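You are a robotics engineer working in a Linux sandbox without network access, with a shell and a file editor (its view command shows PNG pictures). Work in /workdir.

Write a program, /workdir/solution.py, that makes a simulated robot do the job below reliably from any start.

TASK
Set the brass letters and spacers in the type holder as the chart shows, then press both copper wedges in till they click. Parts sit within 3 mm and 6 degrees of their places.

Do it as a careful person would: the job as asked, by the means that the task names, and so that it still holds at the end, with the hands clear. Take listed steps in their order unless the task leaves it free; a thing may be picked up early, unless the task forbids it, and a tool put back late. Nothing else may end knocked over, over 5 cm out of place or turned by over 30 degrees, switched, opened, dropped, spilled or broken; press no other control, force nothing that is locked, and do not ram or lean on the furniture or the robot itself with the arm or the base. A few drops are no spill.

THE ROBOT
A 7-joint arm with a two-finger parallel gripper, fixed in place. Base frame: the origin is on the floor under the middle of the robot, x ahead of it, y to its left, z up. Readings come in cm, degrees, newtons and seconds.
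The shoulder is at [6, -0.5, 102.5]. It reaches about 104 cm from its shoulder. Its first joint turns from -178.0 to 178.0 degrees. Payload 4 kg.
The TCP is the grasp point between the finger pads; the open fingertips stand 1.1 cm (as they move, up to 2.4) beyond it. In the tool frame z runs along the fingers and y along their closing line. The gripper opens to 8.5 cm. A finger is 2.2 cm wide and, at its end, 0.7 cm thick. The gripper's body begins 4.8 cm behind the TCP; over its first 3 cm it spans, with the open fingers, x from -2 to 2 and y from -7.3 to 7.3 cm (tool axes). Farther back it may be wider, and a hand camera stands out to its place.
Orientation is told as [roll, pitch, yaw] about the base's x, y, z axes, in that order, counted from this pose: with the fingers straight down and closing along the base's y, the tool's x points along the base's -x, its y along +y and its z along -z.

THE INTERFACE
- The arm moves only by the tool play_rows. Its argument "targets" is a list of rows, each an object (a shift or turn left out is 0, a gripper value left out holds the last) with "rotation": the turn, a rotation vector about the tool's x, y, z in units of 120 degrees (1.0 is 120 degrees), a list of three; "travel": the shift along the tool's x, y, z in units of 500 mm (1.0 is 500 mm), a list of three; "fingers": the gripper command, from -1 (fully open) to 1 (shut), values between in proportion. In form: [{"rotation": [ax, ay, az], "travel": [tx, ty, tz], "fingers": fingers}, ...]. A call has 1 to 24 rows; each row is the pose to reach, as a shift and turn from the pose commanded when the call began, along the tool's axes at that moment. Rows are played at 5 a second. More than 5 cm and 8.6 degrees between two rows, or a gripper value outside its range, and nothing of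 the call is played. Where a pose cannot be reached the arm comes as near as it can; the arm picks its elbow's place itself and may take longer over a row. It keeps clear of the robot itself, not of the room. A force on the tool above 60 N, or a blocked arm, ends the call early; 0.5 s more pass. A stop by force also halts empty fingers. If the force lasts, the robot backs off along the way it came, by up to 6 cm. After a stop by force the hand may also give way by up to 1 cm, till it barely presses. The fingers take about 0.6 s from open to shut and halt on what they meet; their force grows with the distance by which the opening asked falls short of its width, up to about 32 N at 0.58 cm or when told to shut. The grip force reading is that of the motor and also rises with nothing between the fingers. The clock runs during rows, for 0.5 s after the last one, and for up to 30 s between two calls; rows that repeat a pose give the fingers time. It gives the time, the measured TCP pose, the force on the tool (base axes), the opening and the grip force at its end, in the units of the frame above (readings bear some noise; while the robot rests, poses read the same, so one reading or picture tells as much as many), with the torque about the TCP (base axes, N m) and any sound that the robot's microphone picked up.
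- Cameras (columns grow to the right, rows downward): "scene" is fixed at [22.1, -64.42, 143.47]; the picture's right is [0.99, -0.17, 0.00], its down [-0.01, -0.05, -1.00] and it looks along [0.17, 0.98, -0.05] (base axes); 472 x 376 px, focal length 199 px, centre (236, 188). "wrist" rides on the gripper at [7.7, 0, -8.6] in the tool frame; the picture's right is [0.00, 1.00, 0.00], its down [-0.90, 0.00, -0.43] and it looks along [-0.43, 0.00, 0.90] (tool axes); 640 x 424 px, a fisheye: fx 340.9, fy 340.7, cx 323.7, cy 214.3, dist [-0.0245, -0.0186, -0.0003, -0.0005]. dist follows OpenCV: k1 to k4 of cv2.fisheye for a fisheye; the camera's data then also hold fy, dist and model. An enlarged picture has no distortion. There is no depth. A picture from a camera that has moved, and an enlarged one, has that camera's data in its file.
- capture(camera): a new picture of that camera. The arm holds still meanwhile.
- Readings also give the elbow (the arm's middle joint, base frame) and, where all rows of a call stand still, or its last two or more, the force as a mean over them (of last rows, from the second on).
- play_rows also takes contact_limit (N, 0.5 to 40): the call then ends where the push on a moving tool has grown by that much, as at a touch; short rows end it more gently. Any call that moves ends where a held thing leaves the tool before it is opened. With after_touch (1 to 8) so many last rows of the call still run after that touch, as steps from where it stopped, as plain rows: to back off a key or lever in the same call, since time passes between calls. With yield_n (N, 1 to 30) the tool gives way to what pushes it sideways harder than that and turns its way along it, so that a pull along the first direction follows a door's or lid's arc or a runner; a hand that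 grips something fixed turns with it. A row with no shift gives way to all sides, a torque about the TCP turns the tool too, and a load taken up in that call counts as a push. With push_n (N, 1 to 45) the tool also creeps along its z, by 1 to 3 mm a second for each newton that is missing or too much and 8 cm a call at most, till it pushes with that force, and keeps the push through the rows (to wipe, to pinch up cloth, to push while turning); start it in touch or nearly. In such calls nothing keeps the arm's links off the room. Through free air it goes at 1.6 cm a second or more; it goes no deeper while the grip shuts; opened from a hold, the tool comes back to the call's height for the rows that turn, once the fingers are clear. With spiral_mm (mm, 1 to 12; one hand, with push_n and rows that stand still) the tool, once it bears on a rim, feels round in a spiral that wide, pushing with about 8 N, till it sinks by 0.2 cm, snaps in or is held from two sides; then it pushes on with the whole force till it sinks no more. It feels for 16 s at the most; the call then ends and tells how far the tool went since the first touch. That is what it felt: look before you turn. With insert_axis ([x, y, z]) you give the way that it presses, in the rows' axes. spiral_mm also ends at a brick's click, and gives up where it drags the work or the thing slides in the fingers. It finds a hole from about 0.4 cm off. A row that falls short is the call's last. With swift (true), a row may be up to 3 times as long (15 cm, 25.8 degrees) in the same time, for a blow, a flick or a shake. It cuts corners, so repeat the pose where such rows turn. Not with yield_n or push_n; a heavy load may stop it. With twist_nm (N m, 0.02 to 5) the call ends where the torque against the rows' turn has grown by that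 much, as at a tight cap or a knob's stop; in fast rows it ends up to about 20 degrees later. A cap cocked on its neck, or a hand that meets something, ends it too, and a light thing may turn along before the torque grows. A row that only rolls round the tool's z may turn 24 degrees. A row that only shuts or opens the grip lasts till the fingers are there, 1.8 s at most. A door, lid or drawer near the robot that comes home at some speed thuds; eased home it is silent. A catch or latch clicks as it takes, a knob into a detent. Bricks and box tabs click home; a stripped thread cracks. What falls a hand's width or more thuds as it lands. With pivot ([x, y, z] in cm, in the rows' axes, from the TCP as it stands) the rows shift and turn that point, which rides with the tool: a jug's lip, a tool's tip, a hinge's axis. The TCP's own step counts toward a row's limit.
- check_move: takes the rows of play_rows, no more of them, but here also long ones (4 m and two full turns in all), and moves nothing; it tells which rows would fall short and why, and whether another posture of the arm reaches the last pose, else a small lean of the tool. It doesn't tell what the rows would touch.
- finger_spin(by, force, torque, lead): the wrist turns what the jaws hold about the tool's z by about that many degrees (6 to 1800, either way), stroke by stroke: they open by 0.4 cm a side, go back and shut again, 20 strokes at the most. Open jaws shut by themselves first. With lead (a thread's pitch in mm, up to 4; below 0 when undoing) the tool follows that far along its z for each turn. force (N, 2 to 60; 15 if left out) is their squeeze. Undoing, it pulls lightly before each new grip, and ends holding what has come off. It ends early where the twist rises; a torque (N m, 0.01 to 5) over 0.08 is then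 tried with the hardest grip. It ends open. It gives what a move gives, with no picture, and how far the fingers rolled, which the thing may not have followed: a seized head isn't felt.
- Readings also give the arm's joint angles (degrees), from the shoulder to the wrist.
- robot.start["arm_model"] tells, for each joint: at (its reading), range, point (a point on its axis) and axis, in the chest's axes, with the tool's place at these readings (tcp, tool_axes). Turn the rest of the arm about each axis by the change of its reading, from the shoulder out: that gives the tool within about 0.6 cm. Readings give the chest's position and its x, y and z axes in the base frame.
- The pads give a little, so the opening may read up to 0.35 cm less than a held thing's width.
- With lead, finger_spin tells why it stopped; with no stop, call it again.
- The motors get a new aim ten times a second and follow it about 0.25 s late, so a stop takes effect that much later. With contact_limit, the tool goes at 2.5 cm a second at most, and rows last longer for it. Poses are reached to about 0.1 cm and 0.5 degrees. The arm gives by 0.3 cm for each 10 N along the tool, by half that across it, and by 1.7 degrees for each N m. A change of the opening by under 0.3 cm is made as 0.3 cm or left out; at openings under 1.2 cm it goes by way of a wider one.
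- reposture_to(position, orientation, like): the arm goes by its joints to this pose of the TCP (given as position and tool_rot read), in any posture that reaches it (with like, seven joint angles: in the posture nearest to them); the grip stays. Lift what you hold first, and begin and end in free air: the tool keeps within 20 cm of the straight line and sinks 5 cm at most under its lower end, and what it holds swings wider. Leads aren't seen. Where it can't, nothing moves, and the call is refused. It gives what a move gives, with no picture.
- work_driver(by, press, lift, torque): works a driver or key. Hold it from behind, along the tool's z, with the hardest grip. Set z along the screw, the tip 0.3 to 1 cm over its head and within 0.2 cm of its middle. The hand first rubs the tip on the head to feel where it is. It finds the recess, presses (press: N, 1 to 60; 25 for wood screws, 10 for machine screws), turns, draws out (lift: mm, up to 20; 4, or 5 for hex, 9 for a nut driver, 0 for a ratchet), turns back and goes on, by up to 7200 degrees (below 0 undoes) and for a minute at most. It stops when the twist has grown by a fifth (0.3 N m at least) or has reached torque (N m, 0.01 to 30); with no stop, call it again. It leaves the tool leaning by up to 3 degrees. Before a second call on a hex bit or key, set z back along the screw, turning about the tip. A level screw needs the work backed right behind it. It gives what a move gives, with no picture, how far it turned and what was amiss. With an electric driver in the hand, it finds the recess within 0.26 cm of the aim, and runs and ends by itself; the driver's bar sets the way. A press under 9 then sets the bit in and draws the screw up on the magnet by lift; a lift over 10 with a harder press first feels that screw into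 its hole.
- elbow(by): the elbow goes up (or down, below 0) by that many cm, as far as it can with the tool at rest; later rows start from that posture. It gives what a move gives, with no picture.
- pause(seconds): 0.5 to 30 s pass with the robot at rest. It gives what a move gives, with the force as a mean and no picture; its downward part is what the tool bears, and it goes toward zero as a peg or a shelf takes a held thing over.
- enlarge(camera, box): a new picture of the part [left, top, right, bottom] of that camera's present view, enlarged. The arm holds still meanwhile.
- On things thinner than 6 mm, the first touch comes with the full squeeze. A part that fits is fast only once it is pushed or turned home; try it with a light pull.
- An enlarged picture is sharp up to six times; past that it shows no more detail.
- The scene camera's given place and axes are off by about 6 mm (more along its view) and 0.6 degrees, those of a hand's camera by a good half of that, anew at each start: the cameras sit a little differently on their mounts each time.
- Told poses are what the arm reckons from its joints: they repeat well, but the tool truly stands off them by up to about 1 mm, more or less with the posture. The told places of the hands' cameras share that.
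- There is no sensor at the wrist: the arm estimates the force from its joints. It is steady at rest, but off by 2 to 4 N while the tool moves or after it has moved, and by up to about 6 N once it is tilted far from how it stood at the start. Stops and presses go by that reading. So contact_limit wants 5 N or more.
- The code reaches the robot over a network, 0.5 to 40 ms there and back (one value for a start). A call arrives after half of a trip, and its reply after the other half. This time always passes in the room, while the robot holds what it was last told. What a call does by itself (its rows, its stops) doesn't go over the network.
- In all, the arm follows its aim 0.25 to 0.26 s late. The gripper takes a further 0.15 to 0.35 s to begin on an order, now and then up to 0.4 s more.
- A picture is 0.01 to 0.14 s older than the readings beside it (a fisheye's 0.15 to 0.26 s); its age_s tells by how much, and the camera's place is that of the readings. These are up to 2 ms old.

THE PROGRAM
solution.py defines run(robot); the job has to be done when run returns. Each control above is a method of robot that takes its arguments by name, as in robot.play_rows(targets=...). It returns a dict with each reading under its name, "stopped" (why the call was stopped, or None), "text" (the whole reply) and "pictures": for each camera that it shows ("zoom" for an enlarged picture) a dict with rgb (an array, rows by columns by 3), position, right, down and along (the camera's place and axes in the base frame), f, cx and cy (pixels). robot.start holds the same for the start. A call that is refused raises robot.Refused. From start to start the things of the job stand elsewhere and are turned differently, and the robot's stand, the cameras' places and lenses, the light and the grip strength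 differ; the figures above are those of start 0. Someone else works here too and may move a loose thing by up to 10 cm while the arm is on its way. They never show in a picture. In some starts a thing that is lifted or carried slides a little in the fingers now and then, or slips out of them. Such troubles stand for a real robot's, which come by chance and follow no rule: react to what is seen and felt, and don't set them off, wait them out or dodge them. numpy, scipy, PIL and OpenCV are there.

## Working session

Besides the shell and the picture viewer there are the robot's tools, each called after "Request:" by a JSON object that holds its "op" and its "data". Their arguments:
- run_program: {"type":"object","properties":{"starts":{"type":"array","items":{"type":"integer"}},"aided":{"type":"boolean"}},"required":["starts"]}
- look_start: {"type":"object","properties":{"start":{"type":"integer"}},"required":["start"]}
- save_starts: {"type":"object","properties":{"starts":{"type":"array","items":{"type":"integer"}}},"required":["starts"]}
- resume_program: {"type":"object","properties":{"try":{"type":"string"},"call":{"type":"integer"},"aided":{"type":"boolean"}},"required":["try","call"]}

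Start 0 reads:
time: 0.0
position: [36.0, -11.01, 119.99]
tool_rot: [0.0, 0.0, 0.0]
force: [0.0, 0.0, 0.0]
ft_torque: [0.0, 0.0, 0.0]
width: 8.52
finger_force: 0.1
joint angles: [-2.1, 1.1, 19.0, 77.2, -0.4, 101.8, -159.0]
elbow: [7.0, -0.61, 144.5]
chest position: [-0.01, 0.0, 102.46]
chest axes: [[1.0, 0.0004, 0.0], [-0.0004, 1.0, 0.0], [0.0, 0.0, 1.0]]
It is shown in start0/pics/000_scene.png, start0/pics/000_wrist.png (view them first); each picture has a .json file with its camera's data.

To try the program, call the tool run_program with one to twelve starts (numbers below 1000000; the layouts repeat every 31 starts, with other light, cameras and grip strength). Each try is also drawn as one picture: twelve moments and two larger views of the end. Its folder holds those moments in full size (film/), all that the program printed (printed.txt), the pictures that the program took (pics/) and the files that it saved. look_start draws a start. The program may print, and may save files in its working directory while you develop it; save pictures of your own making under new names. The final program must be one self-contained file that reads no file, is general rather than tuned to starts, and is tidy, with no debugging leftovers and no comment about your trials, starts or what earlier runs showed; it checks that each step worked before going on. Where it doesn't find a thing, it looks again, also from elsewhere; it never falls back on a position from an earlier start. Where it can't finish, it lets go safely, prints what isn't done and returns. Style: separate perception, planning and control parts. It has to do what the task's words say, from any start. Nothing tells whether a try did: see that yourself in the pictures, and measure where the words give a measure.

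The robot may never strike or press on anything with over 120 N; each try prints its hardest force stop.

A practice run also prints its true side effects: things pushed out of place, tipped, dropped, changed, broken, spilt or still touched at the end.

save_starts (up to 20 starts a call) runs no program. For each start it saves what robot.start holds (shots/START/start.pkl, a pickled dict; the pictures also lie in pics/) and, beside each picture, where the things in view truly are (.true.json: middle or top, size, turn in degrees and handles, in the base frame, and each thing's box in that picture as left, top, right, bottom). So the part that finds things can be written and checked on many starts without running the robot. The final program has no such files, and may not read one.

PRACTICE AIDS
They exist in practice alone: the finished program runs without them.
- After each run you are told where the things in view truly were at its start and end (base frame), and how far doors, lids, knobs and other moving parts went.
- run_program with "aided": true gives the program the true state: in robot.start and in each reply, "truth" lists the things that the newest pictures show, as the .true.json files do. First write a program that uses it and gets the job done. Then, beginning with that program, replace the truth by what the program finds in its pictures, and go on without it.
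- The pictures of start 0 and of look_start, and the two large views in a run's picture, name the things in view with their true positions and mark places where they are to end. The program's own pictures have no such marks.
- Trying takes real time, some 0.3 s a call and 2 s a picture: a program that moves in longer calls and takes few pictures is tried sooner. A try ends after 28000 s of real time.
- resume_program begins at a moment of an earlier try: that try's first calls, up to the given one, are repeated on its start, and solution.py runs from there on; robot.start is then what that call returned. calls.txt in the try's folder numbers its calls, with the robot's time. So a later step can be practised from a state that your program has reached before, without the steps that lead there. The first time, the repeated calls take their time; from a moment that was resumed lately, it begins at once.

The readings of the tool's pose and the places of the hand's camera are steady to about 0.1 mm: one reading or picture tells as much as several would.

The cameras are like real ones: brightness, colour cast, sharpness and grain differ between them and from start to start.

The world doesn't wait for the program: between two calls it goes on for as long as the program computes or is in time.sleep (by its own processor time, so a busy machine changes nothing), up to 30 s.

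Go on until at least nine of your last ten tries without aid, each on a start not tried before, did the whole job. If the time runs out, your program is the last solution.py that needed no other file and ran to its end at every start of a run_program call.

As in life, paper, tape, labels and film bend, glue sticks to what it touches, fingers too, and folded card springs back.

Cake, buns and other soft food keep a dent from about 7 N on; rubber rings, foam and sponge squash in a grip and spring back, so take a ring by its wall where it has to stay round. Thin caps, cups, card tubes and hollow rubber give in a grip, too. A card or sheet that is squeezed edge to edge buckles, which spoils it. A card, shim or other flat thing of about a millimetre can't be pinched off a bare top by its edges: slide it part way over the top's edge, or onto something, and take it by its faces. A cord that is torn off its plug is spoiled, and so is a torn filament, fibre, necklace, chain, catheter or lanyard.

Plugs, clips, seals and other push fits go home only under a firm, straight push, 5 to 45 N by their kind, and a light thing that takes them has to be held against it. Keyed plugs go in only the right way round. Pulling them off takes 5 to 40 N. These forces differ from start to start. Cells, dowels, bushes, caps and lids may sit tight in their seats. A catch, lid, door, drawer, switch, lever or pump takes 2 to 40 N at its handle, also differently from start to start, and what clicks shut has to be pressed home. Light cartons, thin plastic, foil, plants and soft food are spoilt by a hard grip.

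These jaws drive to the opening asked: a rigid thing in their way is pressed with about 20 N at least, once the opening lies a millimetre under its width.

```bash
cd /workdir; ls -laR . | head -50; cat start0/pics/*.json; nproc; free -g; python3 -c "import numpy, scipy, cv2, PIL; print(numpy.__version__, scipy.__version__, cv2.__version__, PIL.__version__)"; python3 --version
```

```text
.:
total 16
drwxr-xr-x  4 agent agent 4096 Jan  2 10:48 .
drwxr-xr-x 22 root  root  4096 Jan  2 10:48 ..
drwxr-xr-x  2 agent agent 4096 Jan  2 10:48 pics
drwxr-xr-x  3 agent agent 4096 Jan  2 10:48 start0

./pics:
total 8
drwxr-xr-x 2 agent agent 4096 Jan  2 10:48 .
drwxr-xr-x 4 agent agent 4096 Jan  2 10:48 ..

./start0:
total 12
drwxr-xr-x 3 agent agent 4096 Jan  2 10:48 .
drwxr-xr-x 4 agent agent 4096 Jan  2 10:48 ..
drwxr-xr-x 2 agent agent 4096 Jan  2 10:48 pics

./start0/pics:
total 596
drwxr-xr-x 2 agent agent   4096 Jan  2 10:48 .
drwxr-xr-x 3 agent agent   4096 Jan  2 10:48 ..
-rw-r--r-- 1 agent agent    196 Jan  1  1970 000_scene.json
-rw-r--r-- 1 agent agent 262288 Jan  1  1970 000_scene.png
-rw-r--r-- 1 agent agent    273 Jan  1  1970 000_wrist.json
-rw-r--r-- 1 agent agent 326689 Jan  1  1970 000_wrist.png
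{"position": [22.1, -64.42, 143.47], "right": [0.9858, -0.1677, 0.0], "down": [-0.0092, -0.0538, -0.9985], "along": [0.1675, 0.9844, -0.0546], "f": 198.9, "cx": 236.0, "cy": 188.0, "age_s": 0.077}{"position": [28.26, -10.98, 128.51], "right": [0.0001, 1.0, 0.0006], "down": [0.9018, -0.0003, 0.4322], "along": [0.4322, 0.0005, -0.9018], "f": 340.9, "cx": 323.7, "cy": 214.3, "fy": 340.7, "dist": [-0.0245, -0.0186, -0.0003, -0.0005], "model": "fisheye", "age_s": 0.173}2
               total        used        free      shared  buff/cache   available
Mem:               3           0           3           0           0           3
Swap:              0           0           0
2.3.5 1.16.1 4.12.0 12.3.0
Python 3.13.15
```

View /workdir/start0/pics/000_scene.png

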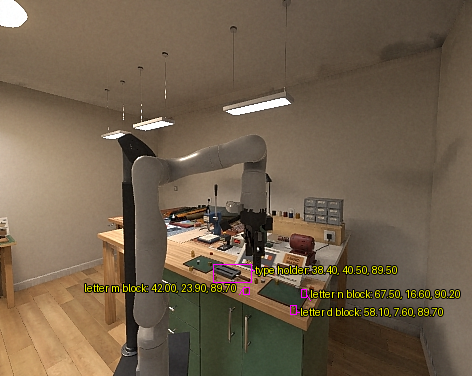

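View /workdir/start0/pics/000_wrist.png

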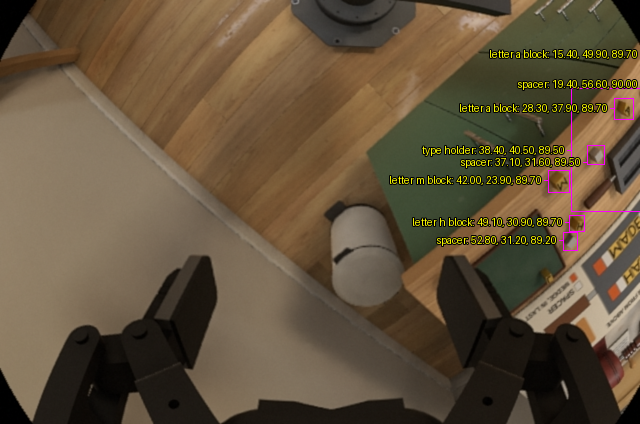

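Request:
{"op": "save_starts", "data": {"starts": [0,1,2,3,4,5,6,7,8,9,10,11]}}

```text
shots/0: start.pkl, pics/000_scene.true.json, pics/000_wrist.true.json
shots/1: start.pkl, pics/000_scene.true.json, pics/000_wrist.true.json
shots/2: start.pkl, pics/000_scene.true.json, pics/000_wrist.true.json
shots/3: start.pkl, pics/000_scene.true.json, pics/000_wrist.true.json
shots/4: start.pkl, pics/000_scene.true.json, pics/000_wrist.true.json
shots/5: start.pkl, pics/000_scene.true.json, pics/000_wrist.true.json
shots/6: start.pkl, pics/000_scene.true.json, pics/000_wrist.true.json
shots/7: start.pkl, pics/000_scene.true.json, pics/000_wrist.true.json
shots/8: start.pkl, pics/000_scene.true.json, pics/000_wrist.true.json
shots/9: start.pkl, pics/000_scene.true.json, pics/000_wrist.true.json
shots/10: start.pkl, pics/000_scene.true.json, pics/000_wrist.true.json
shots/11: start.pkl, pics/000_scene.true.json, pics/000_wrist.true.json
```

Request:
{"op": "look_start", "data": {"start": 1}}

```text
time: 0.0
position: [39.83, 22.99, 110.39]
tool_rot: [0.0, 0.1, 0.0]
force: [0.0, 0.0, 0.0]
ft_torque: [0.0, 0.0, 0.0]
width: 8.52
finger_force: 0.1
joint angles: [18.2, 14.4, -21.1, 80.2, 5.1, 86.4, 140.9]
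elbow: [15.89, 2.7, 143.3]
chest position: [-0.01, 0.01, 102.51]
chest axes: [[1.0, 0.0004, 0.0], [-0.0004, 1.0, 0.0], [0.0, 0.0, 1.0]]
pictures: runs/002_start1/pics/000_scene.png, runs/002_start1/pics/000_wrist.png
```

```bash
cd /workdir; cat shots/0/pics/000_scene.true.json; echo; cat shots/0/pics/000_wrist.true.json; echo; python3 -c "
import pickle
d=pickle.load(open('shots/0/start.pkl','rb'))
for k,v in d.items():
    if k=='pictures':
        for c,p in v.items():
            print(c,{a:(b.shape if a=='rgb' else b) for a,b in p.items()})
    else: print(k,':',v)
"
```

```text
{"time_s": 0.0, "things": [{"name": "type holder", "centre": [38.4, 40.5, 89.5], "size": [22.6, 8.4, 2.0], "yaw": -47.0, "tilt": 0, "foot_top_z": [88.5, 90.5], "box": [213, 264, 251, 282]}, {"name": "spacer", "centre": [19.4, 56.6, 90.0], "size": [1.4, 1.8, 2.0], "yaw": -5.0, "tilt": 0, "foot_top_z": [89.0, 91.0]}, {"name": "letter n block", "centre": [67.5, 16.6, 90.2], "size": [1.8, 1.8, 2.3], "yaw": -125.0, "tilt": 0, "foot_top_z": [89.0, 91.3], "box": [301, 289, 306, 297]}, {"name": "letter a block", "centre": [15.4, 49.9, 89.7], "size": [2.0, 1.8, 2.3], "yaw": -113.0, "tilt": 0, "foot_top_z": [88.5, 90.8]}, {"name": "letter h block", "centre": [49.1, 30.9, 89.7], "size": [1.6, 1.8, 2.3], "yaw": -87.0, "tilt": 0, "foot_top_z": [88.5, 90.8]}, {"name": "spacer", "centre": [52.8, 31.2, 89.2], "size": [1.4, 1.8, 2.0], "yaw": 149.0, "tilt": 90, "foot_top_z": [88.5, 89.9]}, {"name": "spacer", "centre": [37.1, 31.6, 89.5], "size": [1.4, 1.8, 2.0], "yaw": 46.0, "tilt": 0, "foot_top_z": [88.5, 90.5]}, {"name": "letter d block", "centre": [58.1, 7.6, 89.7], "size": [1.5, 1.8, 2.3], "yaw": -136.0, "tilt": 0, "foot_top_z": [88.5, 90.8], "box": [290, 305, 296, 314]}, {"name": "letter a block", "centre":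 [28.3, 37.9, 89.7], "size": [2.0, 1.8, 2.3], "yaw": 74.0, "tilt": 0, "foot_top_z": [88.5, 90.8]}, {"name": "letter m block", "centre": [42.0, 23.9, 89.7], "size": [2.1, 1.8, 2.3], "yaw": -44.0, "tilt": 0, "foot_top_z": [88.5, 90.8], "box": [243, 287, 249, 294]}]}
{"time_s": 0.0, "things": [{"name": "type holder", "centre": [38.4, 40.5, 89.5], "size": [22.6, 8.4, 2.0], "yaw": -47.0, "tilt": 0, "foot_top_z": [88.5, 90.5], "box": [571, 88, 660, 211]}, {"name": "spacer", "centre": [19.4, 56.6, 90.0], "size": [1.4, 1.8, 2.0], "yaw": -5.0, "tilt": 0, "foot_top_z": [89.0, 91.0], "box": [663, 78, 670, 91]}, {"name": "letter n block", "centre": [67.5, 16.6, 90.2], "size": [1.8, 1.8, 2.3], "yaw": -125.0, "tilt": 0, "foot_top_z": [89.0, 91.3]}, {"name": "letter a block", "centre": [15.4, 49.9, 89.7], "size": [2.0, 1.8, 2.3], "yaw": -113.0, "tilt": 0, "foot_top_z": [88.5, 90.8], "box": [644, 42, 664, 71]}, {"name": "letter h block", "centre": [49.1, 30.9, 89.7], "size": [1.6, 1.8, 2.3], "yaw": -87.0, "tilt": 0, "foot_top_z": [88.5, 90.8], "box": [569, 215, 584, 231]}, {"name": "spacer", "centre": [52.8, 31.2, 89.2], "size": [1.4, 1.8, 2.0], "yaw": 149.0, "tilt": 90, "foot_top_z": [88.5, 89.9], "box": [563, 232, 577, 250]}, {"name": "spacer", "centre": [37.1, 31.6, 89.5], "size": [1.4, 1.8, 2.0], "yaw": 46.0, "tilt": 0, "foot_top_z": [88.5, 90.5], "box": [587, 145, 604, 164]}, {"name": "letter d block", "centre": [58.1, 7.6, 89.7], "size": [1.5, 1.8, 2.3], "yaw": -136.0, "tilt": 0, "foot_top_z": [88.5, 90.8]}, {"name": "letter a block", "centre": [28.3, 37.9, 89.7], "size": [2.0, 1.8, 2.3], "yaw": 74.0, "tilt": 0, "foot_top_z": [88.5, 90.8], "box": [614, 98, 633, 119]}, {"name": "letter m block", "centre": [42.0, 23.9, 89.7], "size": [2.1, 1.8, 2.3], "yaw": -44.0, "tilt": 0, "foot_top_z":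 [88.5, 90.8], "box": [548, 170, 569, 192]}]}
stopped : None
text : time: 0.0
position: [36.0, -11.01, 119.99]
tool_rot: [0.0, 0.0, 0.0]
force: [0.0, 0.0, 0.0]
ft_torque: [0.0, 0.0, 0.0]
width: 8.52
finger_force: 0.1
joint angles: [-2.1, 1.1, 19.0, 77.2, -0.4, 101.8, -159.0]
elbow: [7.0, -0.61, 144.5]
chest position: [-0.01, 0.0, 102.46]
chest axes: [[1.0, 0.0004, 0.0], [-0.0004, 1.0, 0.0], [0.0, 0.0, 1.0]]
time : 0.0
position : [36.0, -11.01, 119.99]
tool_rot : [0.0, 0.0, 0.0]
force : [0.0, 0.0, 0.0]
ft_torque : [0.0, 0.0, 0.0]
width : 8.52
finger_force : 0.1
joint angles : [-2.1, 1.1, 19.0, 77.2, -0.4, 101.8, -159.0]
elbow : [7.0, -0.61, 144.5]
chest position : [-0.01, 0.0, 102.46]
chest axes : [[1.0, 0.0004, 0.0], [-0.0004, 1.0, 0.0], [0.0, 0.0, 1.0]]
scene {'position': array([ 22.1 , -64.42, 143.47]), 'right': array([ 0.9858, -0.1677,  0.    ]), 'down': array([-0.0092, -0.0538, -0.9985]), 'along': array([ 0.1675,  0.9844, -0.0546]), 'f': 198.9, 'cx': 236.0, 'cy': 188.0, 'age_s': 0.077, 'rgb': (376, 472, 3)}
wrist {'position': array([ 28.26, -10.98, 128.51]), 'right': array([1.e-04, 1.e+00, 6.e-04]), 'down': array([ 9.018e-01, -3.000e-04,  4.322e-01]), 'along': array([ 4.322e-01,  5.000e-04, -9.018e-01]), 'f': 340.9, 'cx': 323.7, 'cy': 214.3, 'fy': 340.7, 'dist': array([-0.0245, -0.0186, -0.0003, -0.0005]), 'model': 'fisheye', 'age_s': 0.173, 'rgb': (424, 640, 3)}
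arm_model : {'at': [-2.09, 1.12, 19.02, 77.17, -0.37, 101.77, -159.01], 'range': [[-175.0, 175.0], [-126.0, 126.0], [-175.0, 175.0], [2.0, 145.0], [-175.0, 175.0], [-117.0, 117.0], [-175.0, 175.0]], 'point': [[6.0, 0.0, -12.84], [5.98, -0.54, 0.0], [6.37, -1.19, 21.03], [7.01, -0.61, 42.06], [26.28, -7.34, 46.31], [35.97, -11.04, 48.47], [35.98, -11.02, 31.73]], 'axis': [[0.0, 0.0, 1.0], [0.0364, 0.9993, 0.0], [-0.0195, 0.0007, -0.9998], [0.36, 0.9329, -0.0064], [-0.9138, 0.3512, -0.2039], [0.3588, 0.9334, 0.0], [0.0001, 0.0, 1.0]], 'slides': [False, False, False, False, False, False, False], 'tcp': [35.98, -11.02, 17.52], 'tool_axes': [[-1.0, 0.0006, 0.0001], [0.0006, 1.0, 0.0], [-0.0001, 0.0, -1.0]]}
```

View /workdir/runs/002_start1/pics/000_scene.png

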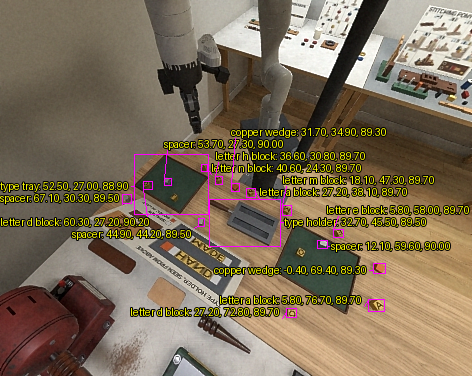

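View /workdir/runs/002_start1/pics/000_wrist.png

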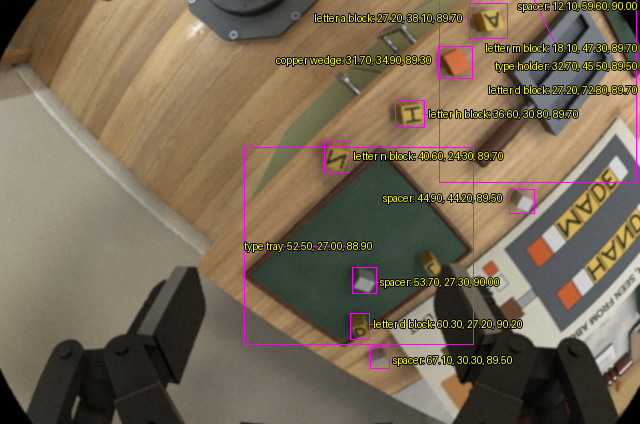

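```bash
cd /workdir; mkdir -p tmp; python3 -c "
import pickle, numpy as np, json
from PIL import Image
sc=[];wr=[]
for s in range(12):
    d=pickle.load(open(f'shots/{s}/start.pkl','rb'))
    sc.append(d['pictures']['scene']['rgb']); wr.append(d['pictures']['wrist']['rgb'])
    p=d['pictures']['scene']; w=d['pictures']['wrist']
    print(s,d['position'],d['tool_rot'],d['joint angles'],d['chest position'],'scene',p['position'],p['along'],p['f'],p['rgb'].shape,'wrist',w['f'],w['rgb'].shape,w.get('model'),w.get('dist'))
def mont(ims,cols):
    h=max(i.shape[0] for i in ims);w=max(i.shape[1] for i in ims)
    rows=(len(ims)+cols-1)//cols
    M=np.zeros((rows*h,cols*w,3),np.uint8)
    for k,i in enumerate(ims):
        M[k//cols*h:k//cols*h+i.shape[0],k%cols*w:k%cols*w+i.shape[1]]=i
    return M
Image.fromarray(mont(sc,4)).save('tmp/sc.png');Image.fromarray(mont(wr,3)).save('tmp/wr.png')
for s in range(12):
    T={}
    for c in ['scene','wrist']:
        for t in json.load(open(f'shots/{s}/pics/000_{c}.true.json'))['things']:
            T[(t['name'],tuple(t['centre']))]=t
    print('---',s)
    for t in sorted(T.values(),key=lambda t:t['name']): print('  ',t['name'],t['centre'],t['size'],t['yaw'],t['tilt'],t['foot_top_z'],{k:v for k,v in t.items() if k not in ['name','centre','size','yaw','tilt','foot_top_z','box']})
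"
```

```text
0 [36.0, -11.01, 119.99] [0.0, 0.0, 0.0] [-2.1, 1.1, 19.0, 77.2, -0.4, 101.8, -159.0] [-0.01, 0.0, 102.46] scene [ 22.1  -64.42 143.47] [ 0.1675  0.9844 -0.0546] 198.9 (376, 472, 3) wrist 340.9 (424, 640, 3) fisheye [-0.0245 -0.0186 -0.0003 -0.0005]
1 [39.83, 22.99, 110.39] [0.0, 0.1, 0.0] [18.2, 14.4, -21.1, 80.2, 5.1, 86.4, 140.9] [-0.01, 0.01, 102.51] scene [ 39.93  64.73 142.99] [-0.1204 -0.4636 -0.8778] 182.5 (376, 472, 3) wrist 340.9 (424, 640, 3) fisheye [-0.0245 -0.0186 -0.0003 -0.0005]
2 [35.45, 12.69, 114.08] [0.0, 0.0, -0.1] [12.3, 1.2, -11.1, 88.0, 0.2, 90.9, 156.5] [0.01, 0.02, 102.49] scene [  5.28  64.84 159.01] [ 0.4782 -0.2763 -0.8337] 239.5 (376, 472, 3) wrist 340.9 (424, 640, 3) fisheye [-0.0245 -0.0186 -0.0003 -0.0005]
3 [43.55, 5.6, 110.45] [0.0, -0.1, 0.0] [-42.9, 24.1, -77.1, 84.3, 23.5, 89.9, 147.0] [-0.01, 0.01, 102.48] scene [  5.38  64.98 159.06] [ 0.6613 -0.0326 -0.7494] 171.0 (376, 472, 3) wrist 340.9 (424, 640, 3) fisheye [-0.0245 -0.0186 -0.0003 -0.0005]
4 [20.87, 31.31, 110.4] [0.0, 0.0, 0.0] [64.3, 4.6, -0.1, 91.0, 0.0, 84.4, 115.7] [0.02, 0.0, 102.48] scene [ 39.86 -49.45 143.36] [-0.2334  0.9428 -0.2381] 184.8 (376, 472, 3) wrist 340.9 (424, 640, 3) fisheye [-0.0245 -0.0186 -0.0003 -0.0005]
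5 [37.25, 5.18, 121.0] [0.0, 0.0, 0.0] [118.1, -23.3, 72.9, 76.4, 23.6, 109.2, 141.6] [-0.01, -0.0, 102.47] scene [  5.25  49.85 158.99] [ 0.4219 -0.2473 -0.8723] 172.0 (376, 472, 3) wrist 340.9 (424, 640, 3) fisheye [-0.0245 -0.0186 -0.0003 -0.0005]
6 [35.22, 29.54, 117.83] [-0.1, -0.1, 0.1] [44.7, 14.6, -0.8, 65.2, 0.3, 100.2, 134.7] [0.01, -0.01, 102.46] scene [ 22.01  64.65 143.03] [ 0.0132 -0.5848 -0.811 ] 183.5 (376, 472, 3) wrist 340.9 (424, 640, 3) fisheye [-0.0245 -0.0186 -0.0003 -0.0005]
7 [32.64, 29.59, 110.49] [0.0, 0.0, 0.0] [45.9, 11.7, -2.5, 82.4, 0.5, 85.9, 131.7] [0.0, -0.0, 102.46] scene [  5.31  64.89 143.01] [ 0.5154 -0.1824 -0.8373] 188.6 (376, 472, 3) wrist 340.9 (424, 640, 3) fisheye [-0.0245 -0.0186 -0.0003 -0.0005]
8 [36.9, 7.64, 120.01] [0.1, -0.1, 0.0] [120.1, -21.5, 74.5, 78.5, 21.6, 106.3, 139.6] [-0.01, 0.02, 102.48] scene [  5.32  64.86 159.02] [ 0.5419 -0.2349 -0.807 ] 180.8 (376, 472, 3) wrist 340.9 (424, 640, 3) fisheye [-0.0245 -0.0186 -0.0003 -0.0005]
9 [43.19, 15.77, 117.46] [0.0, 0.0, 0.0] [-2.9, 16.2, -37.8, 67.2, 10.0, 99.7, 147.9] [0.0, 0.01, 102.46] scene [ 39.82 -64.5  159.25] [-0.2974  0.8489 -0.437 ] 235.2 (376, 472, 3) wrist 340.9 (424, 640, 3) fisheye [-0.0245 -0.0186 -0.0003 -0.0005]
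10 [37.62, -0.28, 117.99] [0.0, 0.0, 0.0] [107.7, -26.6, 70.0, 82.9, 25.8, 105.2, 147.4] [0.0, 0.01, 102.5] scene [  5.26  64.97 142.97] [ 0.4378 -0.0509 -0.8976] 158.2 (376, 472, 3) wrist 340.9 (424, 640, 3) fisheye [-0.0245 -0.0186 -0.0003 -0.0005]
11 [0.62, 37.63, 116.53] [0.0, 0.0, -0.1] [100.4, 9.2, 3.1, 74.5, -0.5, 96.4, 82.5] [-0.01, -0.01, 102.48] scene [  5.19  49.95 142.95] [ 0.3299 -0.0758 -0.941 ] 183.0 (376, 472, 3) wrist 340.9 (424, 640, 3) fisheye [-0.0245 -0.0186 -0.0003 -0.0005]
--- 0
   letter a block [15.4, 49.9, 89.7] [2.0, 1.8, 2.3] -113.0 0 [88.5, 90.8] {}
   letter a block [28.3, 37.9, 89.7] [2.0, 1.8, 2.3] 74.0 0 [88.5, 90.8] {}
   letter d block [58.1, 7.6, 89.7] [1.5, 1.8, 2.3] -136.0 0 [88.5, 90.8] {}
   letter h block [49.1, 30.9, 89.7] [1.6, 1.8, 2.3] -87.0 0 [88.5, 90.8] {}
   letter m block [42.0, 23.9, 89.7] [2.1, 1.8, 2.3] -44.0 0 [88.5, 90.8] {}
   letter n block [67.5, 16.6, 90.2] [1.8, 1.8, 2.3] -125.0 0 [89.0, 91.3] {}
   spacer [19.4, 56.6, 90.0] [1.4, 1.8, 2.0] -5.0 0 [89.0, 91.0] {}
   spacer [52.8, 31.2, 89.2] [1.4, 1.8, 2.0] 149.0 90 [88.5, 89.9] {}
   spacer [37.1, 31.6, 89.5] [1.4, 1.8, 2.0] 46.0 0 [88.5, 90.5] {}
   type holder [38.4, 40.5, 89.5] [22.6, 8.4, 2.0] -47.0 0 [88.5, 90.5] {}
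--- 1
   copper wedge [-0.4, 69.4, 89.3] [1.6, 1.8, 2.0] 38.0 90 [88.5, 90.1] {}
   copper wedge [31.7, 34.9, 89.3] [1.6, 1.8, 2.0] -148.0 90 [88.5, 90.1] {}
   letter a block [5.8, 76.7, 89.7] [2.0, 1.8, 2.3] -168.0 0 [88.5, 90.8] {}
   letter a block [27.2, 38.1, 89.7] [2.0, 1.8, 2.3] -71.0 0 [88.5, 90.8] {}
   letter d block [27.2, 72.8, 89.7] [1.5, 1.8, 2.3] 70.0 0 [88.5, 90.8] {}
   letter d block [60.3, 27.2, 90.2] [1.5, 1.8, 2.3] -69.0 0 [89.0, 91.3] {}
   letter e block [5.8, 58.0, 89.7] [1.4, 1.8, 2.3] -178.0 0 [88.5, 90.8] {}
   letter h block [36.6, 30.8, 89.7] [1.6, 1.8, 2.3] -169.0 0 [88.5, 90.8] {}
   letter m block [18.1, 47.3, 89.7] [2.1, 1.8, 2.3] -46.0 0 [88.5, 90.8] {}
   letter n block [40.6, 24.3, 89.7] [1.8, 1.8, 2.3] 71.0 0 [88.5, 90.8] {}
   spacer [12.1, 59.6, 90.0] [1.4, 1.8, 2.0] -128.0 0 [89.0, 91.0] {}
   spacer [67.1, 30.3, 89.5] [1.4, 1.8, 2.0] 23.0 0 [88.5, 90.5] {}
   spacer [53.7, 27.3, 90.0] [1.4, 1.8, 2.0] 156.0 0 [89.0, 91.0] {}
   spacer [44.9, 44.2, 89.5] [1.4, 1.8, 2.0] -21.0 0 [88.5, 90.5] {}
   type holder [32.7, 45.5, 89.5] [22.6, 8.4, 2.0] -42.0 0 [88.5, 90.5] {}
   type tray [52.5, 27.0, 88.9] [20.0, 16.0, 0.9] -45.0 0 [88.5, 89.4] {}
--- 2
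   copper wedge [38.2, 34.7, 89.3] [1.6, 1.8, 2.0] -107.0 90 [88.5, 90.1] {}
   copper wedge [54.0, 17.4, 89.3] [1.6, 1.8, 2.0] 46.0 90 [88.5, 90.1] {}
   letter a block [23.6, 73.4, 89.7] [2.0, 1.8, 2.3] 104.0 0 [88.5, 90.8] {}
   letter a block [27.4, 52.3, 90.2] [2.0, 1.8, 2.3] 112.0 0 [89.0, 91.3] {}
   letter d block [46.0, 56.4, 89.7] [1.5, 1.8, 2.3] -62.0 0 [88.5, 90.8] {}
   letter d block [84.1, 21.2, 89.7] [1.5, 1.8, 2.3] -162.0 0 [88.5, 90.8] {}
   letter e block [16.6, 63.6, 89.7] [1.4, 1.8, 2.3] -169.0 0 [88.5, 90.8] {}
   letter h block [51.8, 24.2, 89.7] [1.6, 1.8, 2.3] 54.0 0 [88.5, 90.8] {}
   letter m block [32.7, 44.1, 89.7] [2.1, 1.8, 2.3] 130.0 0 [88.5, 90.8] {}
   letter n block [59.3, 23.1, 90.2] [1.8, 1.8, 2.3] 115.0 0 [89.0, 91.3] {}
   spacer [31.7, 49.9, 90.0] [1.4, 1.8, 2.0] 166.0 0 [89.0, 91.0] {}
   spacer [58.7, 28.3, 89.5] [1.4, 1.8, 2.0] 42.0 0 [88.5, 90.5] {}
   spacer [68.7, 18.0, 90.0] [1.4, 1.8, 2.0] -143.0 0 [89.0, 91.0] {}
   spacer [53.3, 42.7, 89.5] [1.4, 1.8, 2.0] -56.0 0 [88.5, 90.5] {}
   type holder [47.9, 37.6, 89.5] [22.6, 8.4, 2.0] -45.0 0 [88.5, 90.5] {}
   type tray [66.6, 19.9, 88.9] [20.0, 16.0, 0.9] -45.0 0 [88.5, 89.4] {}
--- 3
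   copper wedge [25.7, 51.1, 89.3] [1.6, 1.8, 2.0] 161.0 90 [88.5, 90.1] {}
   copper wedge [44.9, 26.7, 89.3] [1.6, 1.8, 2.0] 163.0 90 [88.5, 90.1] {}
   letter a block [35.2, 72.4, 89.7] [2.0, 1.8, 2.3] 69.0 0 [88.5, 90.8] {}
   letter a block [35.9, 38.7, 89.7] [2.0, 1.8, 2.3] 66.0 0 [88.5, 90.8] {}
   letter d block [38.7, 64.9, 89.7] [1.5, 1.8, 2.3] -66.0 0 [88.5, 90.8] {}
   letter e block [39.4, 36.9, 89.7] [1.4, 1.8, 2.3] -129.0 0 [88.5, 90.8] {}
   letter h block [50.8, 29.9, 90.2] [1.6, 1.8, 2.3] 18.0 0 [89.0, 91.3] {}
   letter l block [58.9, 34.3, 90.2] [1.2, 1.8, 2.3] -49.0 0 [89.0, 91.3] {}
   letter m block [14.4, 59.8, 89.7] [2.1, 1.8, 2.3] -4.0 0 [88.5, 90.8] {}
   letter n block [52.8, 19.4, 89.7] [1.8, 1.8, 2.3] 175.0 0 [88.5, 90.8] {}
   spacer [8.9, 63.0, 89.5] [1.4, 1.8, 2.0] 135.0 0 [88.5, 90.5] {}
   spacer [41.7, 33.0, 89.5] [1.4, 1.8, 2.0] -135.0 0 [88.5, 90.5] {}
   spacer [60.8, 28.2, 90.0] [1.4, 1.8, 2.0] -17.0 0 [89.0, 91.0] {}
   spacer [56.3, 23.6, 90.0] [1.4, 1.8, 2.0] 137.0 0 [89.0, 91.0] {}
   type holder [43.2, 45.0, 89.5] [22.6, 8.4, 2.0] -44.0 0 [88.5, 90.5] {}
   type tray [59.5, 27.0, 88.9] [20.0, 16.0, 0.9] -45.0 0 [88.5, 89.4] {}
--- 4
   copper wedge [18.0, 32.7, 89.3] [1.6, 1.8, 2.0] 58.0 90 [88.5, 90.1] {}
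   copper wedge [46.2, 17.3, 89.8] [1.6, 1.8, 2.0] 146.0 90 [89.0, 90.6] {}
   letter a block [17.2, 63.9, 89.7] [2.0, 1.8, 2.3] -118.0 0 [88.5, 90.8] {}
   letter a block [12.3, 60.4, 90.2] [2.0, 1.8, 2.3] 123.0 0 [89.0, 91.3] {}
   letter d block [2.9, 60.9, 90.2] [1.5, 1.8, 2.3] 49.0 0 [89.0, 91.3] {}
   letter d block [24.3, 28.0, 89.7] [1.5, 1.8, 2.3] 65.0 0 [88.5, 90.8] {}
   letter e block [0.9, 69.7, 89.7] [1.4, 1.8, 2.3] 49.0 0 [88.5, 90.8] {}
   letter h block [28.6, 23.7, 89.7] [1.6, 1.8, 2.3] 163.0 0 [88.5, 90.8] {}
   letter m block [13.3, 66.9, 89.7] [2.1, 1.8, 2.3] -114.0 0 [88.5, 90.8] {}
   letter n block [59.1, 16.0, 89.7] [1.8, 1.8, 2.3] 146.0 0 [88.5, 90.8] {}
   letter o block [12.0, 52.2, 90.2] [1.7, 1.8, 2.3] 134.0 0 [89.0, 91.3] {}
   spacer [-1.4, 66.3, 89.5] [1.4, 1.8, 2.0] -143.0 0 [88.5, 90.5] {}
   spacer [41.9, 24.3, 90.0] [1.4, 1.8, 2.0] 163.0 0 [89.0, 91.0] {}
   spacer [46.4, 11.2, 90.0] [1.4, 1.8, 2.0] -112.0 0 [89.0, 91.0] {}
   spacer [60.6, 25.0, 89.5] [1.4, 1.8, 2.0] 8.0 0 [88.5, 90.5] {}
   type holder [28.7, 37.5, 89.5] [22.6, 8.4, 2.0] -29.0 0 [88.5, 90.5] {}
--- 5
   copper wedge [8.6, 76.9, 89.3] [1.6, 1.8, 2.0] -34.0 90 [88.5, 90.1] {}
   copper wedge [53.3, 27.5, 89.8] [1.6, 1.8, 2.0] 54.0 90 [89.0, 90.6] {}
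   letter a block [19.2, 52.5, 89.7] [2.0, 1.8, 2.3] 102.0 0 [88.5, 90.8] {}
   letter a block [42.6, 65.6, 89.7] [2.0, 1.8, 2.3] -6.0 0 [88.5, 90.8] {}
   letter d block [30.4, 44.1, 89.7] [1.5, 1.8, 2.3] 145.0 0 [88.5, 90.8] {}
   letter d block [46.4, 49.8, 89.7] [1.5, 1.8, 2.3] -86.0 0 [88.5, 90.8] {}
   letter e block [31.6, 71.3, 89.7] [1.4, 1.8, 2.3] 72.0 0 [88.5, 90.8] {}
   letter h block [52.5, 42.5, 89.7] [1.6, 1.8, 2.3] -46.0 0 [88.5, 90.8] {}
   letter m block [14.3, 71.7, 89.7] [2.1, 1.8, 2.3] 40.0 0 [88.5, 90.8] {}
   letter n block [41.4, 32.1, 89.7] [1.8, 1.8, 2.3] -130.0 0 [88.5, 90.8] {}
   spacer [37.2, 58.3, 89.5] [1.4, 1.8, 2.0] 74.0 0 [88.5, 90.5] {}
   spacer [39.0, 36.3, 89.5] [1.4, 1.8, 2.0] -54.0 0 [88.5, 90.5] {}
   spacer [59.8, 30.1, 90.0] [1.4, 1.8, 2.0] 79.0 0 [89.0, 91.0] {}
   type holder [40.9, 44.7, 89.5] [22.6, 8.4, 2.0] -45.0 0 [88.5, 90.5] {}
   type tray [59.5, 27.0, 88.9] [20.0, 16.0, 0.9] -45.0 0 [88.5, 89.4] {}
--- 6
   copper wedge [25.8, 42.2, 89.3] [1.6, 1.8, 2.0] -156.0 90 [88.5, 90.1] {}
   copper wedge [58.5, 1.5, 89.3] [1.6, 1.8, 2.0] 6.0 90 [88.5, 90.1] {}
   letter a block [27.9, 64.5, 89.7] [2.0, 1.8, 2.3] -96.0 0 [88.5, 90.8] {}
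   letter a block [34.5, 25.9, 89.7] [2.0, 1.8, 2.3] 86.0 0 [88.5, 90.8] {}
   letter d block [7.1, 50.3, 89.7] [1.5, 1.8, 2.3] 120.0 0 [88.5, 90.8] {}
   letter d block [32.1, 29.1, 89.7] [1.5, 1.8, 2.3] 137.0 0 [88.5, 90.8] {}
   letter e block [33.9, 54.1, 89.7] [1.4, 1.8, 2.3] 38.0 0 [88.5, 90.8] {}
   letter h block [53.2, 10.7, 90.2] [1.6, 1.8, 2.3] -152.0 0 [89.0, 91.3] {}
   letter l block [55.4, 23.7, 90.2] [1.2, 1.8, 2.3] -49.0 0 [89.0, 91.3] {}
   letter m block [34.6, 59.7, 89.7] [2.1, 1.8, 2.3] -46.0 0 [88.5, 90.8] {}
   letter n block [51.3, 27.5, 89.7] [1.8, 1.8, 2.3] 148.0 0 [88.5, 90.8] {}
   setting chart [56.1, 39.2, 94.1] [40.0, 13.2, 11.2] -45.0 0 [88.5, 99.7] {}
   spacer [21.9, 36.9, 89.5] [1.4, 1.8, 2.0] -44.0 0 [88.5, 90.5] {}
   spacer [58.2, 21.2, 90.0] [1.4, 1.8, 2.0] -76.0 0 [89.0, 91.0] {}
   spacer [29.0, 30.9, 89.5] [1.4, 1.8, 2.0] 96.0 0 [88.5, 90.5] {}
   type holder [37.3, 34.1, 89.5] [22.6, 8.4, 2.0] -45.0 0 [88.5, 90.5] {}
--- 7
   copper wedge [34.6, 57.3, 89.3] [1.6, 1.8, 2.0] 33.0 90 [88.5, 90.1] {}
   copper wedge [72.2, 16.7, 89.3] [1.6, 1.8, 2.0] 7.0 90 [88.5, 90.1] {}
   letter a block [17.8, 39.5, 89.7] [2.0, 1.8, 2.3] -103.0 0 [88.5, 90.8] {}
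   letter a block [51.0, 31.1, 89.7] [2.0, 1.8, 2.3] 18.0 0 [88.5, 90.8] {}
   letter d block [9.8, 60.7, 89.7] [1.5, 1.8, 2.3] 35.0 0 [88.5, 90.8] {}
   letter d block [43.8, 21.0, 89.7] [1.5, 1.8, 2.3] 169.0 0 [88.5, 90.8] {}
   letter e block [1.2, 59.4, 89.7] [1.4, 1.8, 2.3] -123.0 0 [88.5, 90.8] {}
   letter h block [68.9, 19.6, 89.7] [1.6, 1.8, 2.3] -102.0 0 [88.5, 90.8] {}
   letter m block [30.0, 59.9, 89.7] [2.1, 1.8, 2.3] 28.0 0 [88.5, 90.8] {}
   letter n block [47.2, 27.9, 89.7] [1.8, 1.8, 2.3] 95.0 0 [88.5, 90.8] {}
   letter o block [23.0, 49.7, 90.2] [1.7, 1.8, 2.3] 133.0 0 [89.0, 91.3] {}
   spacer [21.8, 69.2, 89.5] [1.4, 1.8, 2.0] -173.0 0 [88.5, 90.5] {}
   spacer [61.0, 12.4, 90.0] [1.4, 1.8, 2.0] -29.0 0 [89.0, 91.0] {}
   spacer [45.6, 11.5, 89.5] [1.4, 1.8, 2.0] -9.0 0 [88.5, 90.5] {}
   spacer [66.5, 9.0, 89.5] [1.4, 1.8, 2.0] -152.0 0 [88.5, 90.5] {}
   type holder [33.3, 33.4, 89.5] [22.6, 8.4, 2.0] -93.0 0 [88.5, 90.5] {}
--- 8
   copper wedge [34.4, 47.2, 89.3] [1.6, 1.8, 2.0] 61.0 90 [88.5, 90.1] {}
   copper wedge [50.8, 21.4, 89.8] [1.6, 1.8, 2.0] -116.0 90 [89.0, 90.6] {}
   letter a block [29.6, 59.7, 89.7] [2.0, 1.8, 2.3] -126.0 0 [88.5, 90.8] {}
   letter a block [19.6, 54.5, 90.2] [2.0, 1.8, 2.3] -153.0 0 [89.0, 91.3] {}
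   letter d block [8.6, 65.5, 89.7] [1.5, 1.8, 2.3] -136.0 0 [88.5, 90.8] {}
   letter d block [73.8, 17.9, 89.7] [1.5, 1.8, 2.3] -88.0 0 [88.5, 90.8] {}
   letter e block [38.3, 54.3, 89.7] [1.4, 1.8, 2.3] 123.0 0 [88.5, 90.8] {}
   letter h block [65.1, 7.8, 89.7] [1.6, 1.8, 2.3] 99.0 0 [88.5, 90.8] {}
   letter m block [15.8, 51.9, 90.2] [2.1, 1.8, 2.3] -35.0 0 [89.0, 91.3] {}
   letter n block [50.8, 6.5, 89.7] [1.8, 1.8, 2.3] 2.0 0 [88.5, 90.8] {}
   spacer [19.4, 69.5, 89.5] [1.4, 1.8, 2.0] -149.0 0 [88.5, 90.5] {}
   spacer [57.6, 16.8, 90.0] [1.4, 1.8, 2.0] 21.0 0 [89.0, 91.0] {}
   spacer [58.7, 21.1, 90.0] [1.4, 1.8, 2.0] 48.0 0 [89.0, 91.0] {}
   spacer [38.0, 20.8, 89.5] [1.4, 1.8, 2.0] -41.0 0 [88.5, 90.5] {}
   type holder [36.3, 33.2, 89.5] [22.6, 8.4, 2.0] -46.0 0 [88.5, 90.5] {}
   type tray [56.0, 16.4, 88.9] [20.0, 16.0, 0.9] -45.0 0 [88.5, 89.4] {}
--- 9
   copper wedge [21.7, 35.1, 89.3] [1.6, 1.8, 2.0] -68.0 90 [88.5, 90.1] {}
   copper wedge [46.0, 36.3, 89.3] [1.6, 1.8, 2.0] -165.0 90 [88.5, 90.1] {}
   letter a block [33.3, 60.4, 89.7] [2.0, 1.8, 2.3] 117.0 0 [88.5, 90.8] {}
   letter a block [14.0, 58.4, 89.7] [2.0, 1.8, 2.3] -99.0 0 [88.5, 90.8] {}
   letter d block [15.1, 64.5, 89.7] [1.5, 1.8, 2.3] 44.0 0 [88.5, 90.8] {}
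   letter d block [61.5, 4.3, 90.2] [1.5, 1.8, 2.3] -68.0 0 [89.0, 91.3] {}
   letter e block [32.2, 54.1, 89.7] [1.4, 1.8, 2.3] 34.0 0 [88.5, 90.8] {}
   letter h block [70.7, 5.9, 89.7] [1.6, 1.8, 2.3] 160.0 0 [88.5, 90.8] {}
   letter l block [58.9, 20.2, 90.2] [1.2, 1.8, 2.3] -49.0 0 [89.0, 91.3] {}
   letter m block [38.6, 50.9, 89.7] [2.1, 1.8, 2.3] -99.0 0 [88.5, 90.8] {}
   letter n block [72.8, 15.2, 89.7] [1.8, 1.8, 2.3] -152.0 0 [88.5, 90.8] {}
   spacer [21.5, 49.9, 90.0] [1.4, 1.8, 2.0] 54.0 0 [89.0, 91.0] {}
   spacer [52.7, 23.7, 89.5] [1.4, 1.8, 2.0] -31.0 0 [88.5, 90.5] {}
   spacer [67.5, 13.0, 90.0] [1.4, 1.8, 2.0] 70.0 0 [89.0, 91.0] {}
   spacer [32.1, 28.5, 89.5] [1.4, 1.8, 2.0] 19.0 0 [88.5, 90.5] {}
   type holder [39.4, 32.2, 89.5] [22.6, 8.4, 2.0] -46.0 0 [88.5, 90.5] {}
--- 10
   copper wedge [24.5, 54.4, 89.3] [1.6, 1.8, 2.0] -173.0 90 [88.5, 90.1] {}
   copper wedge [67.7, 31.2, 89.3] [1.6, 1.8, 2.0] -73.0 90 [88.5, 90.1] {}
   letter a block [-2.4, 67.6, 89.7] [2.0, 1.8, 2.3] 157.0 0 [88.5, 90.8] {}
   letter a block [20.8, 80.5, 89.7] [2.0, 1.8, 2.3] 63.0 0 [88.5, 90.8] {}
   letter d block [28.3, 58.5, 89.7] [1.5, 1.8, 2.3] -136.0 0 [88.5, 90.8] {}
   letter d block [19.8, 47.4, 89.7] [1.5, 1.8, 2.3] -15.0 0 [88.5, 90.8] {}
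   letter e block [4.1, 78.4, 89.7] [1.4, 1.8, 2.3] -4.0 0 [88.5, 90.8] {}
   letter h block [50.9, 12.7, 89.7] [1.6, 1.8, 2.3] 139.0 0 [88.5, 90.8] {}
   letter m block [34.4, 65.8, 89.7] [2.1, 1.8, 2.3] 173.0 0 [88.5, 90.8] {}
   letter n block [47.2, 26.9, 90.2] [1.8, 1.8, 2.3] 137.0 0 [89.0, 91.3] {}
   spacer [13.4, 64.2, 90.0] [1.4, 1.8, 2.0] 172.0 0 [89.0, 91.0] {}
   spacer [34.4, 34.0, 89.5] [1.4, 1.8, 2.0] 129.0 0 [88.5, 90.5] {}
   spacer [58.3, 21.2, 90.0] [1.4, 1.8, 2.0] 73.0 0 [89.0, 91.0] {}
   type holder [36.3, 44.6, 89.5] [22.6, 8.4, 2.0] -44.0 0 [88.5, 90.5] {}
   type tray [52.5, 27.0, 88.9] [20.0, 16.0, 0.9] -45.0 0 [88.5, 89.4] {}
--- 11
   copper wedge [4.4, 69.5, 89.8] [1.6, 1.8, 2.0] -98.0 90 [89.0, 90.6] {}
   copper wedge [41.9, 30.3, 89.8] [1.6, 1.8, 2.0] 114.0 90 [89.0, 90.6] {}
   letter a block [13.6, 60.7, 90.2] [2.0, 1.8, 2.3] -160.0 0 [89.0, 91.3] {}
   letter a block [16.1, 51.8, 89.7] [2.0, 1.8, 2.3] -17.0 0 [88.5, 90.8] {}
   letter d block [-3.2, 76.5, 89.7] [1.5, 1.8, 2.3] -40.0 0 [88.5, 90.8] {}
   letter d block [51.8, 31.0, 90.2] [1.5, 1.8, 2.3] 45.0 0 [89.0, 91.3] {}
   letter e block [18.6, 79.5, 89.7] [1.4, 1.8, 2.3] -139.0 0 [88.5, 90.8] {}
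   letter h block [29.4, 37.2, 89.7] [1.6, 1.8, 2.3] 8.0 0 [88.5, 90.8] {}
   letter m block [23.0, 74.3, 89.7] [2.1, 1.8, 2.3] -164.0 0 [88.5, 90.8] {}
   letter n block [43.3, 41.5, 89.7] [1.8, 1.8, 2.3] 34.0 0 [88.5, 90.8] {}
   letter o block [15.9, 63.9, 90.2] [1.7, 1.8, 2.3] 133.0 0 [89.0, 91.3] {}
   spacer [11.8, 67.0, 90.0] [1.4, 1.8, 2.0] -171.0 0 [89.0, 91.0] {}
   spacer [18.7, 46.2, 89.5] [1.4, 1.8, 2.0] 90.0 0 [88.5, 90.5] {}
   spacer [55.0, 28.1, 90.0] [1.4, 1.8, 2.0] -125.0 0 [89.0, 91.0] {}
   spacer [64.1, 31.1, 89.5] [1.4, 1.8, 2.0] -64.0 0 [88.5, 90.5] {}
   type holder [30.7, 49.4, 89.5] [22.6, 8.4, 2.0] -40.0 0 [88.5, 90.5] {}
```

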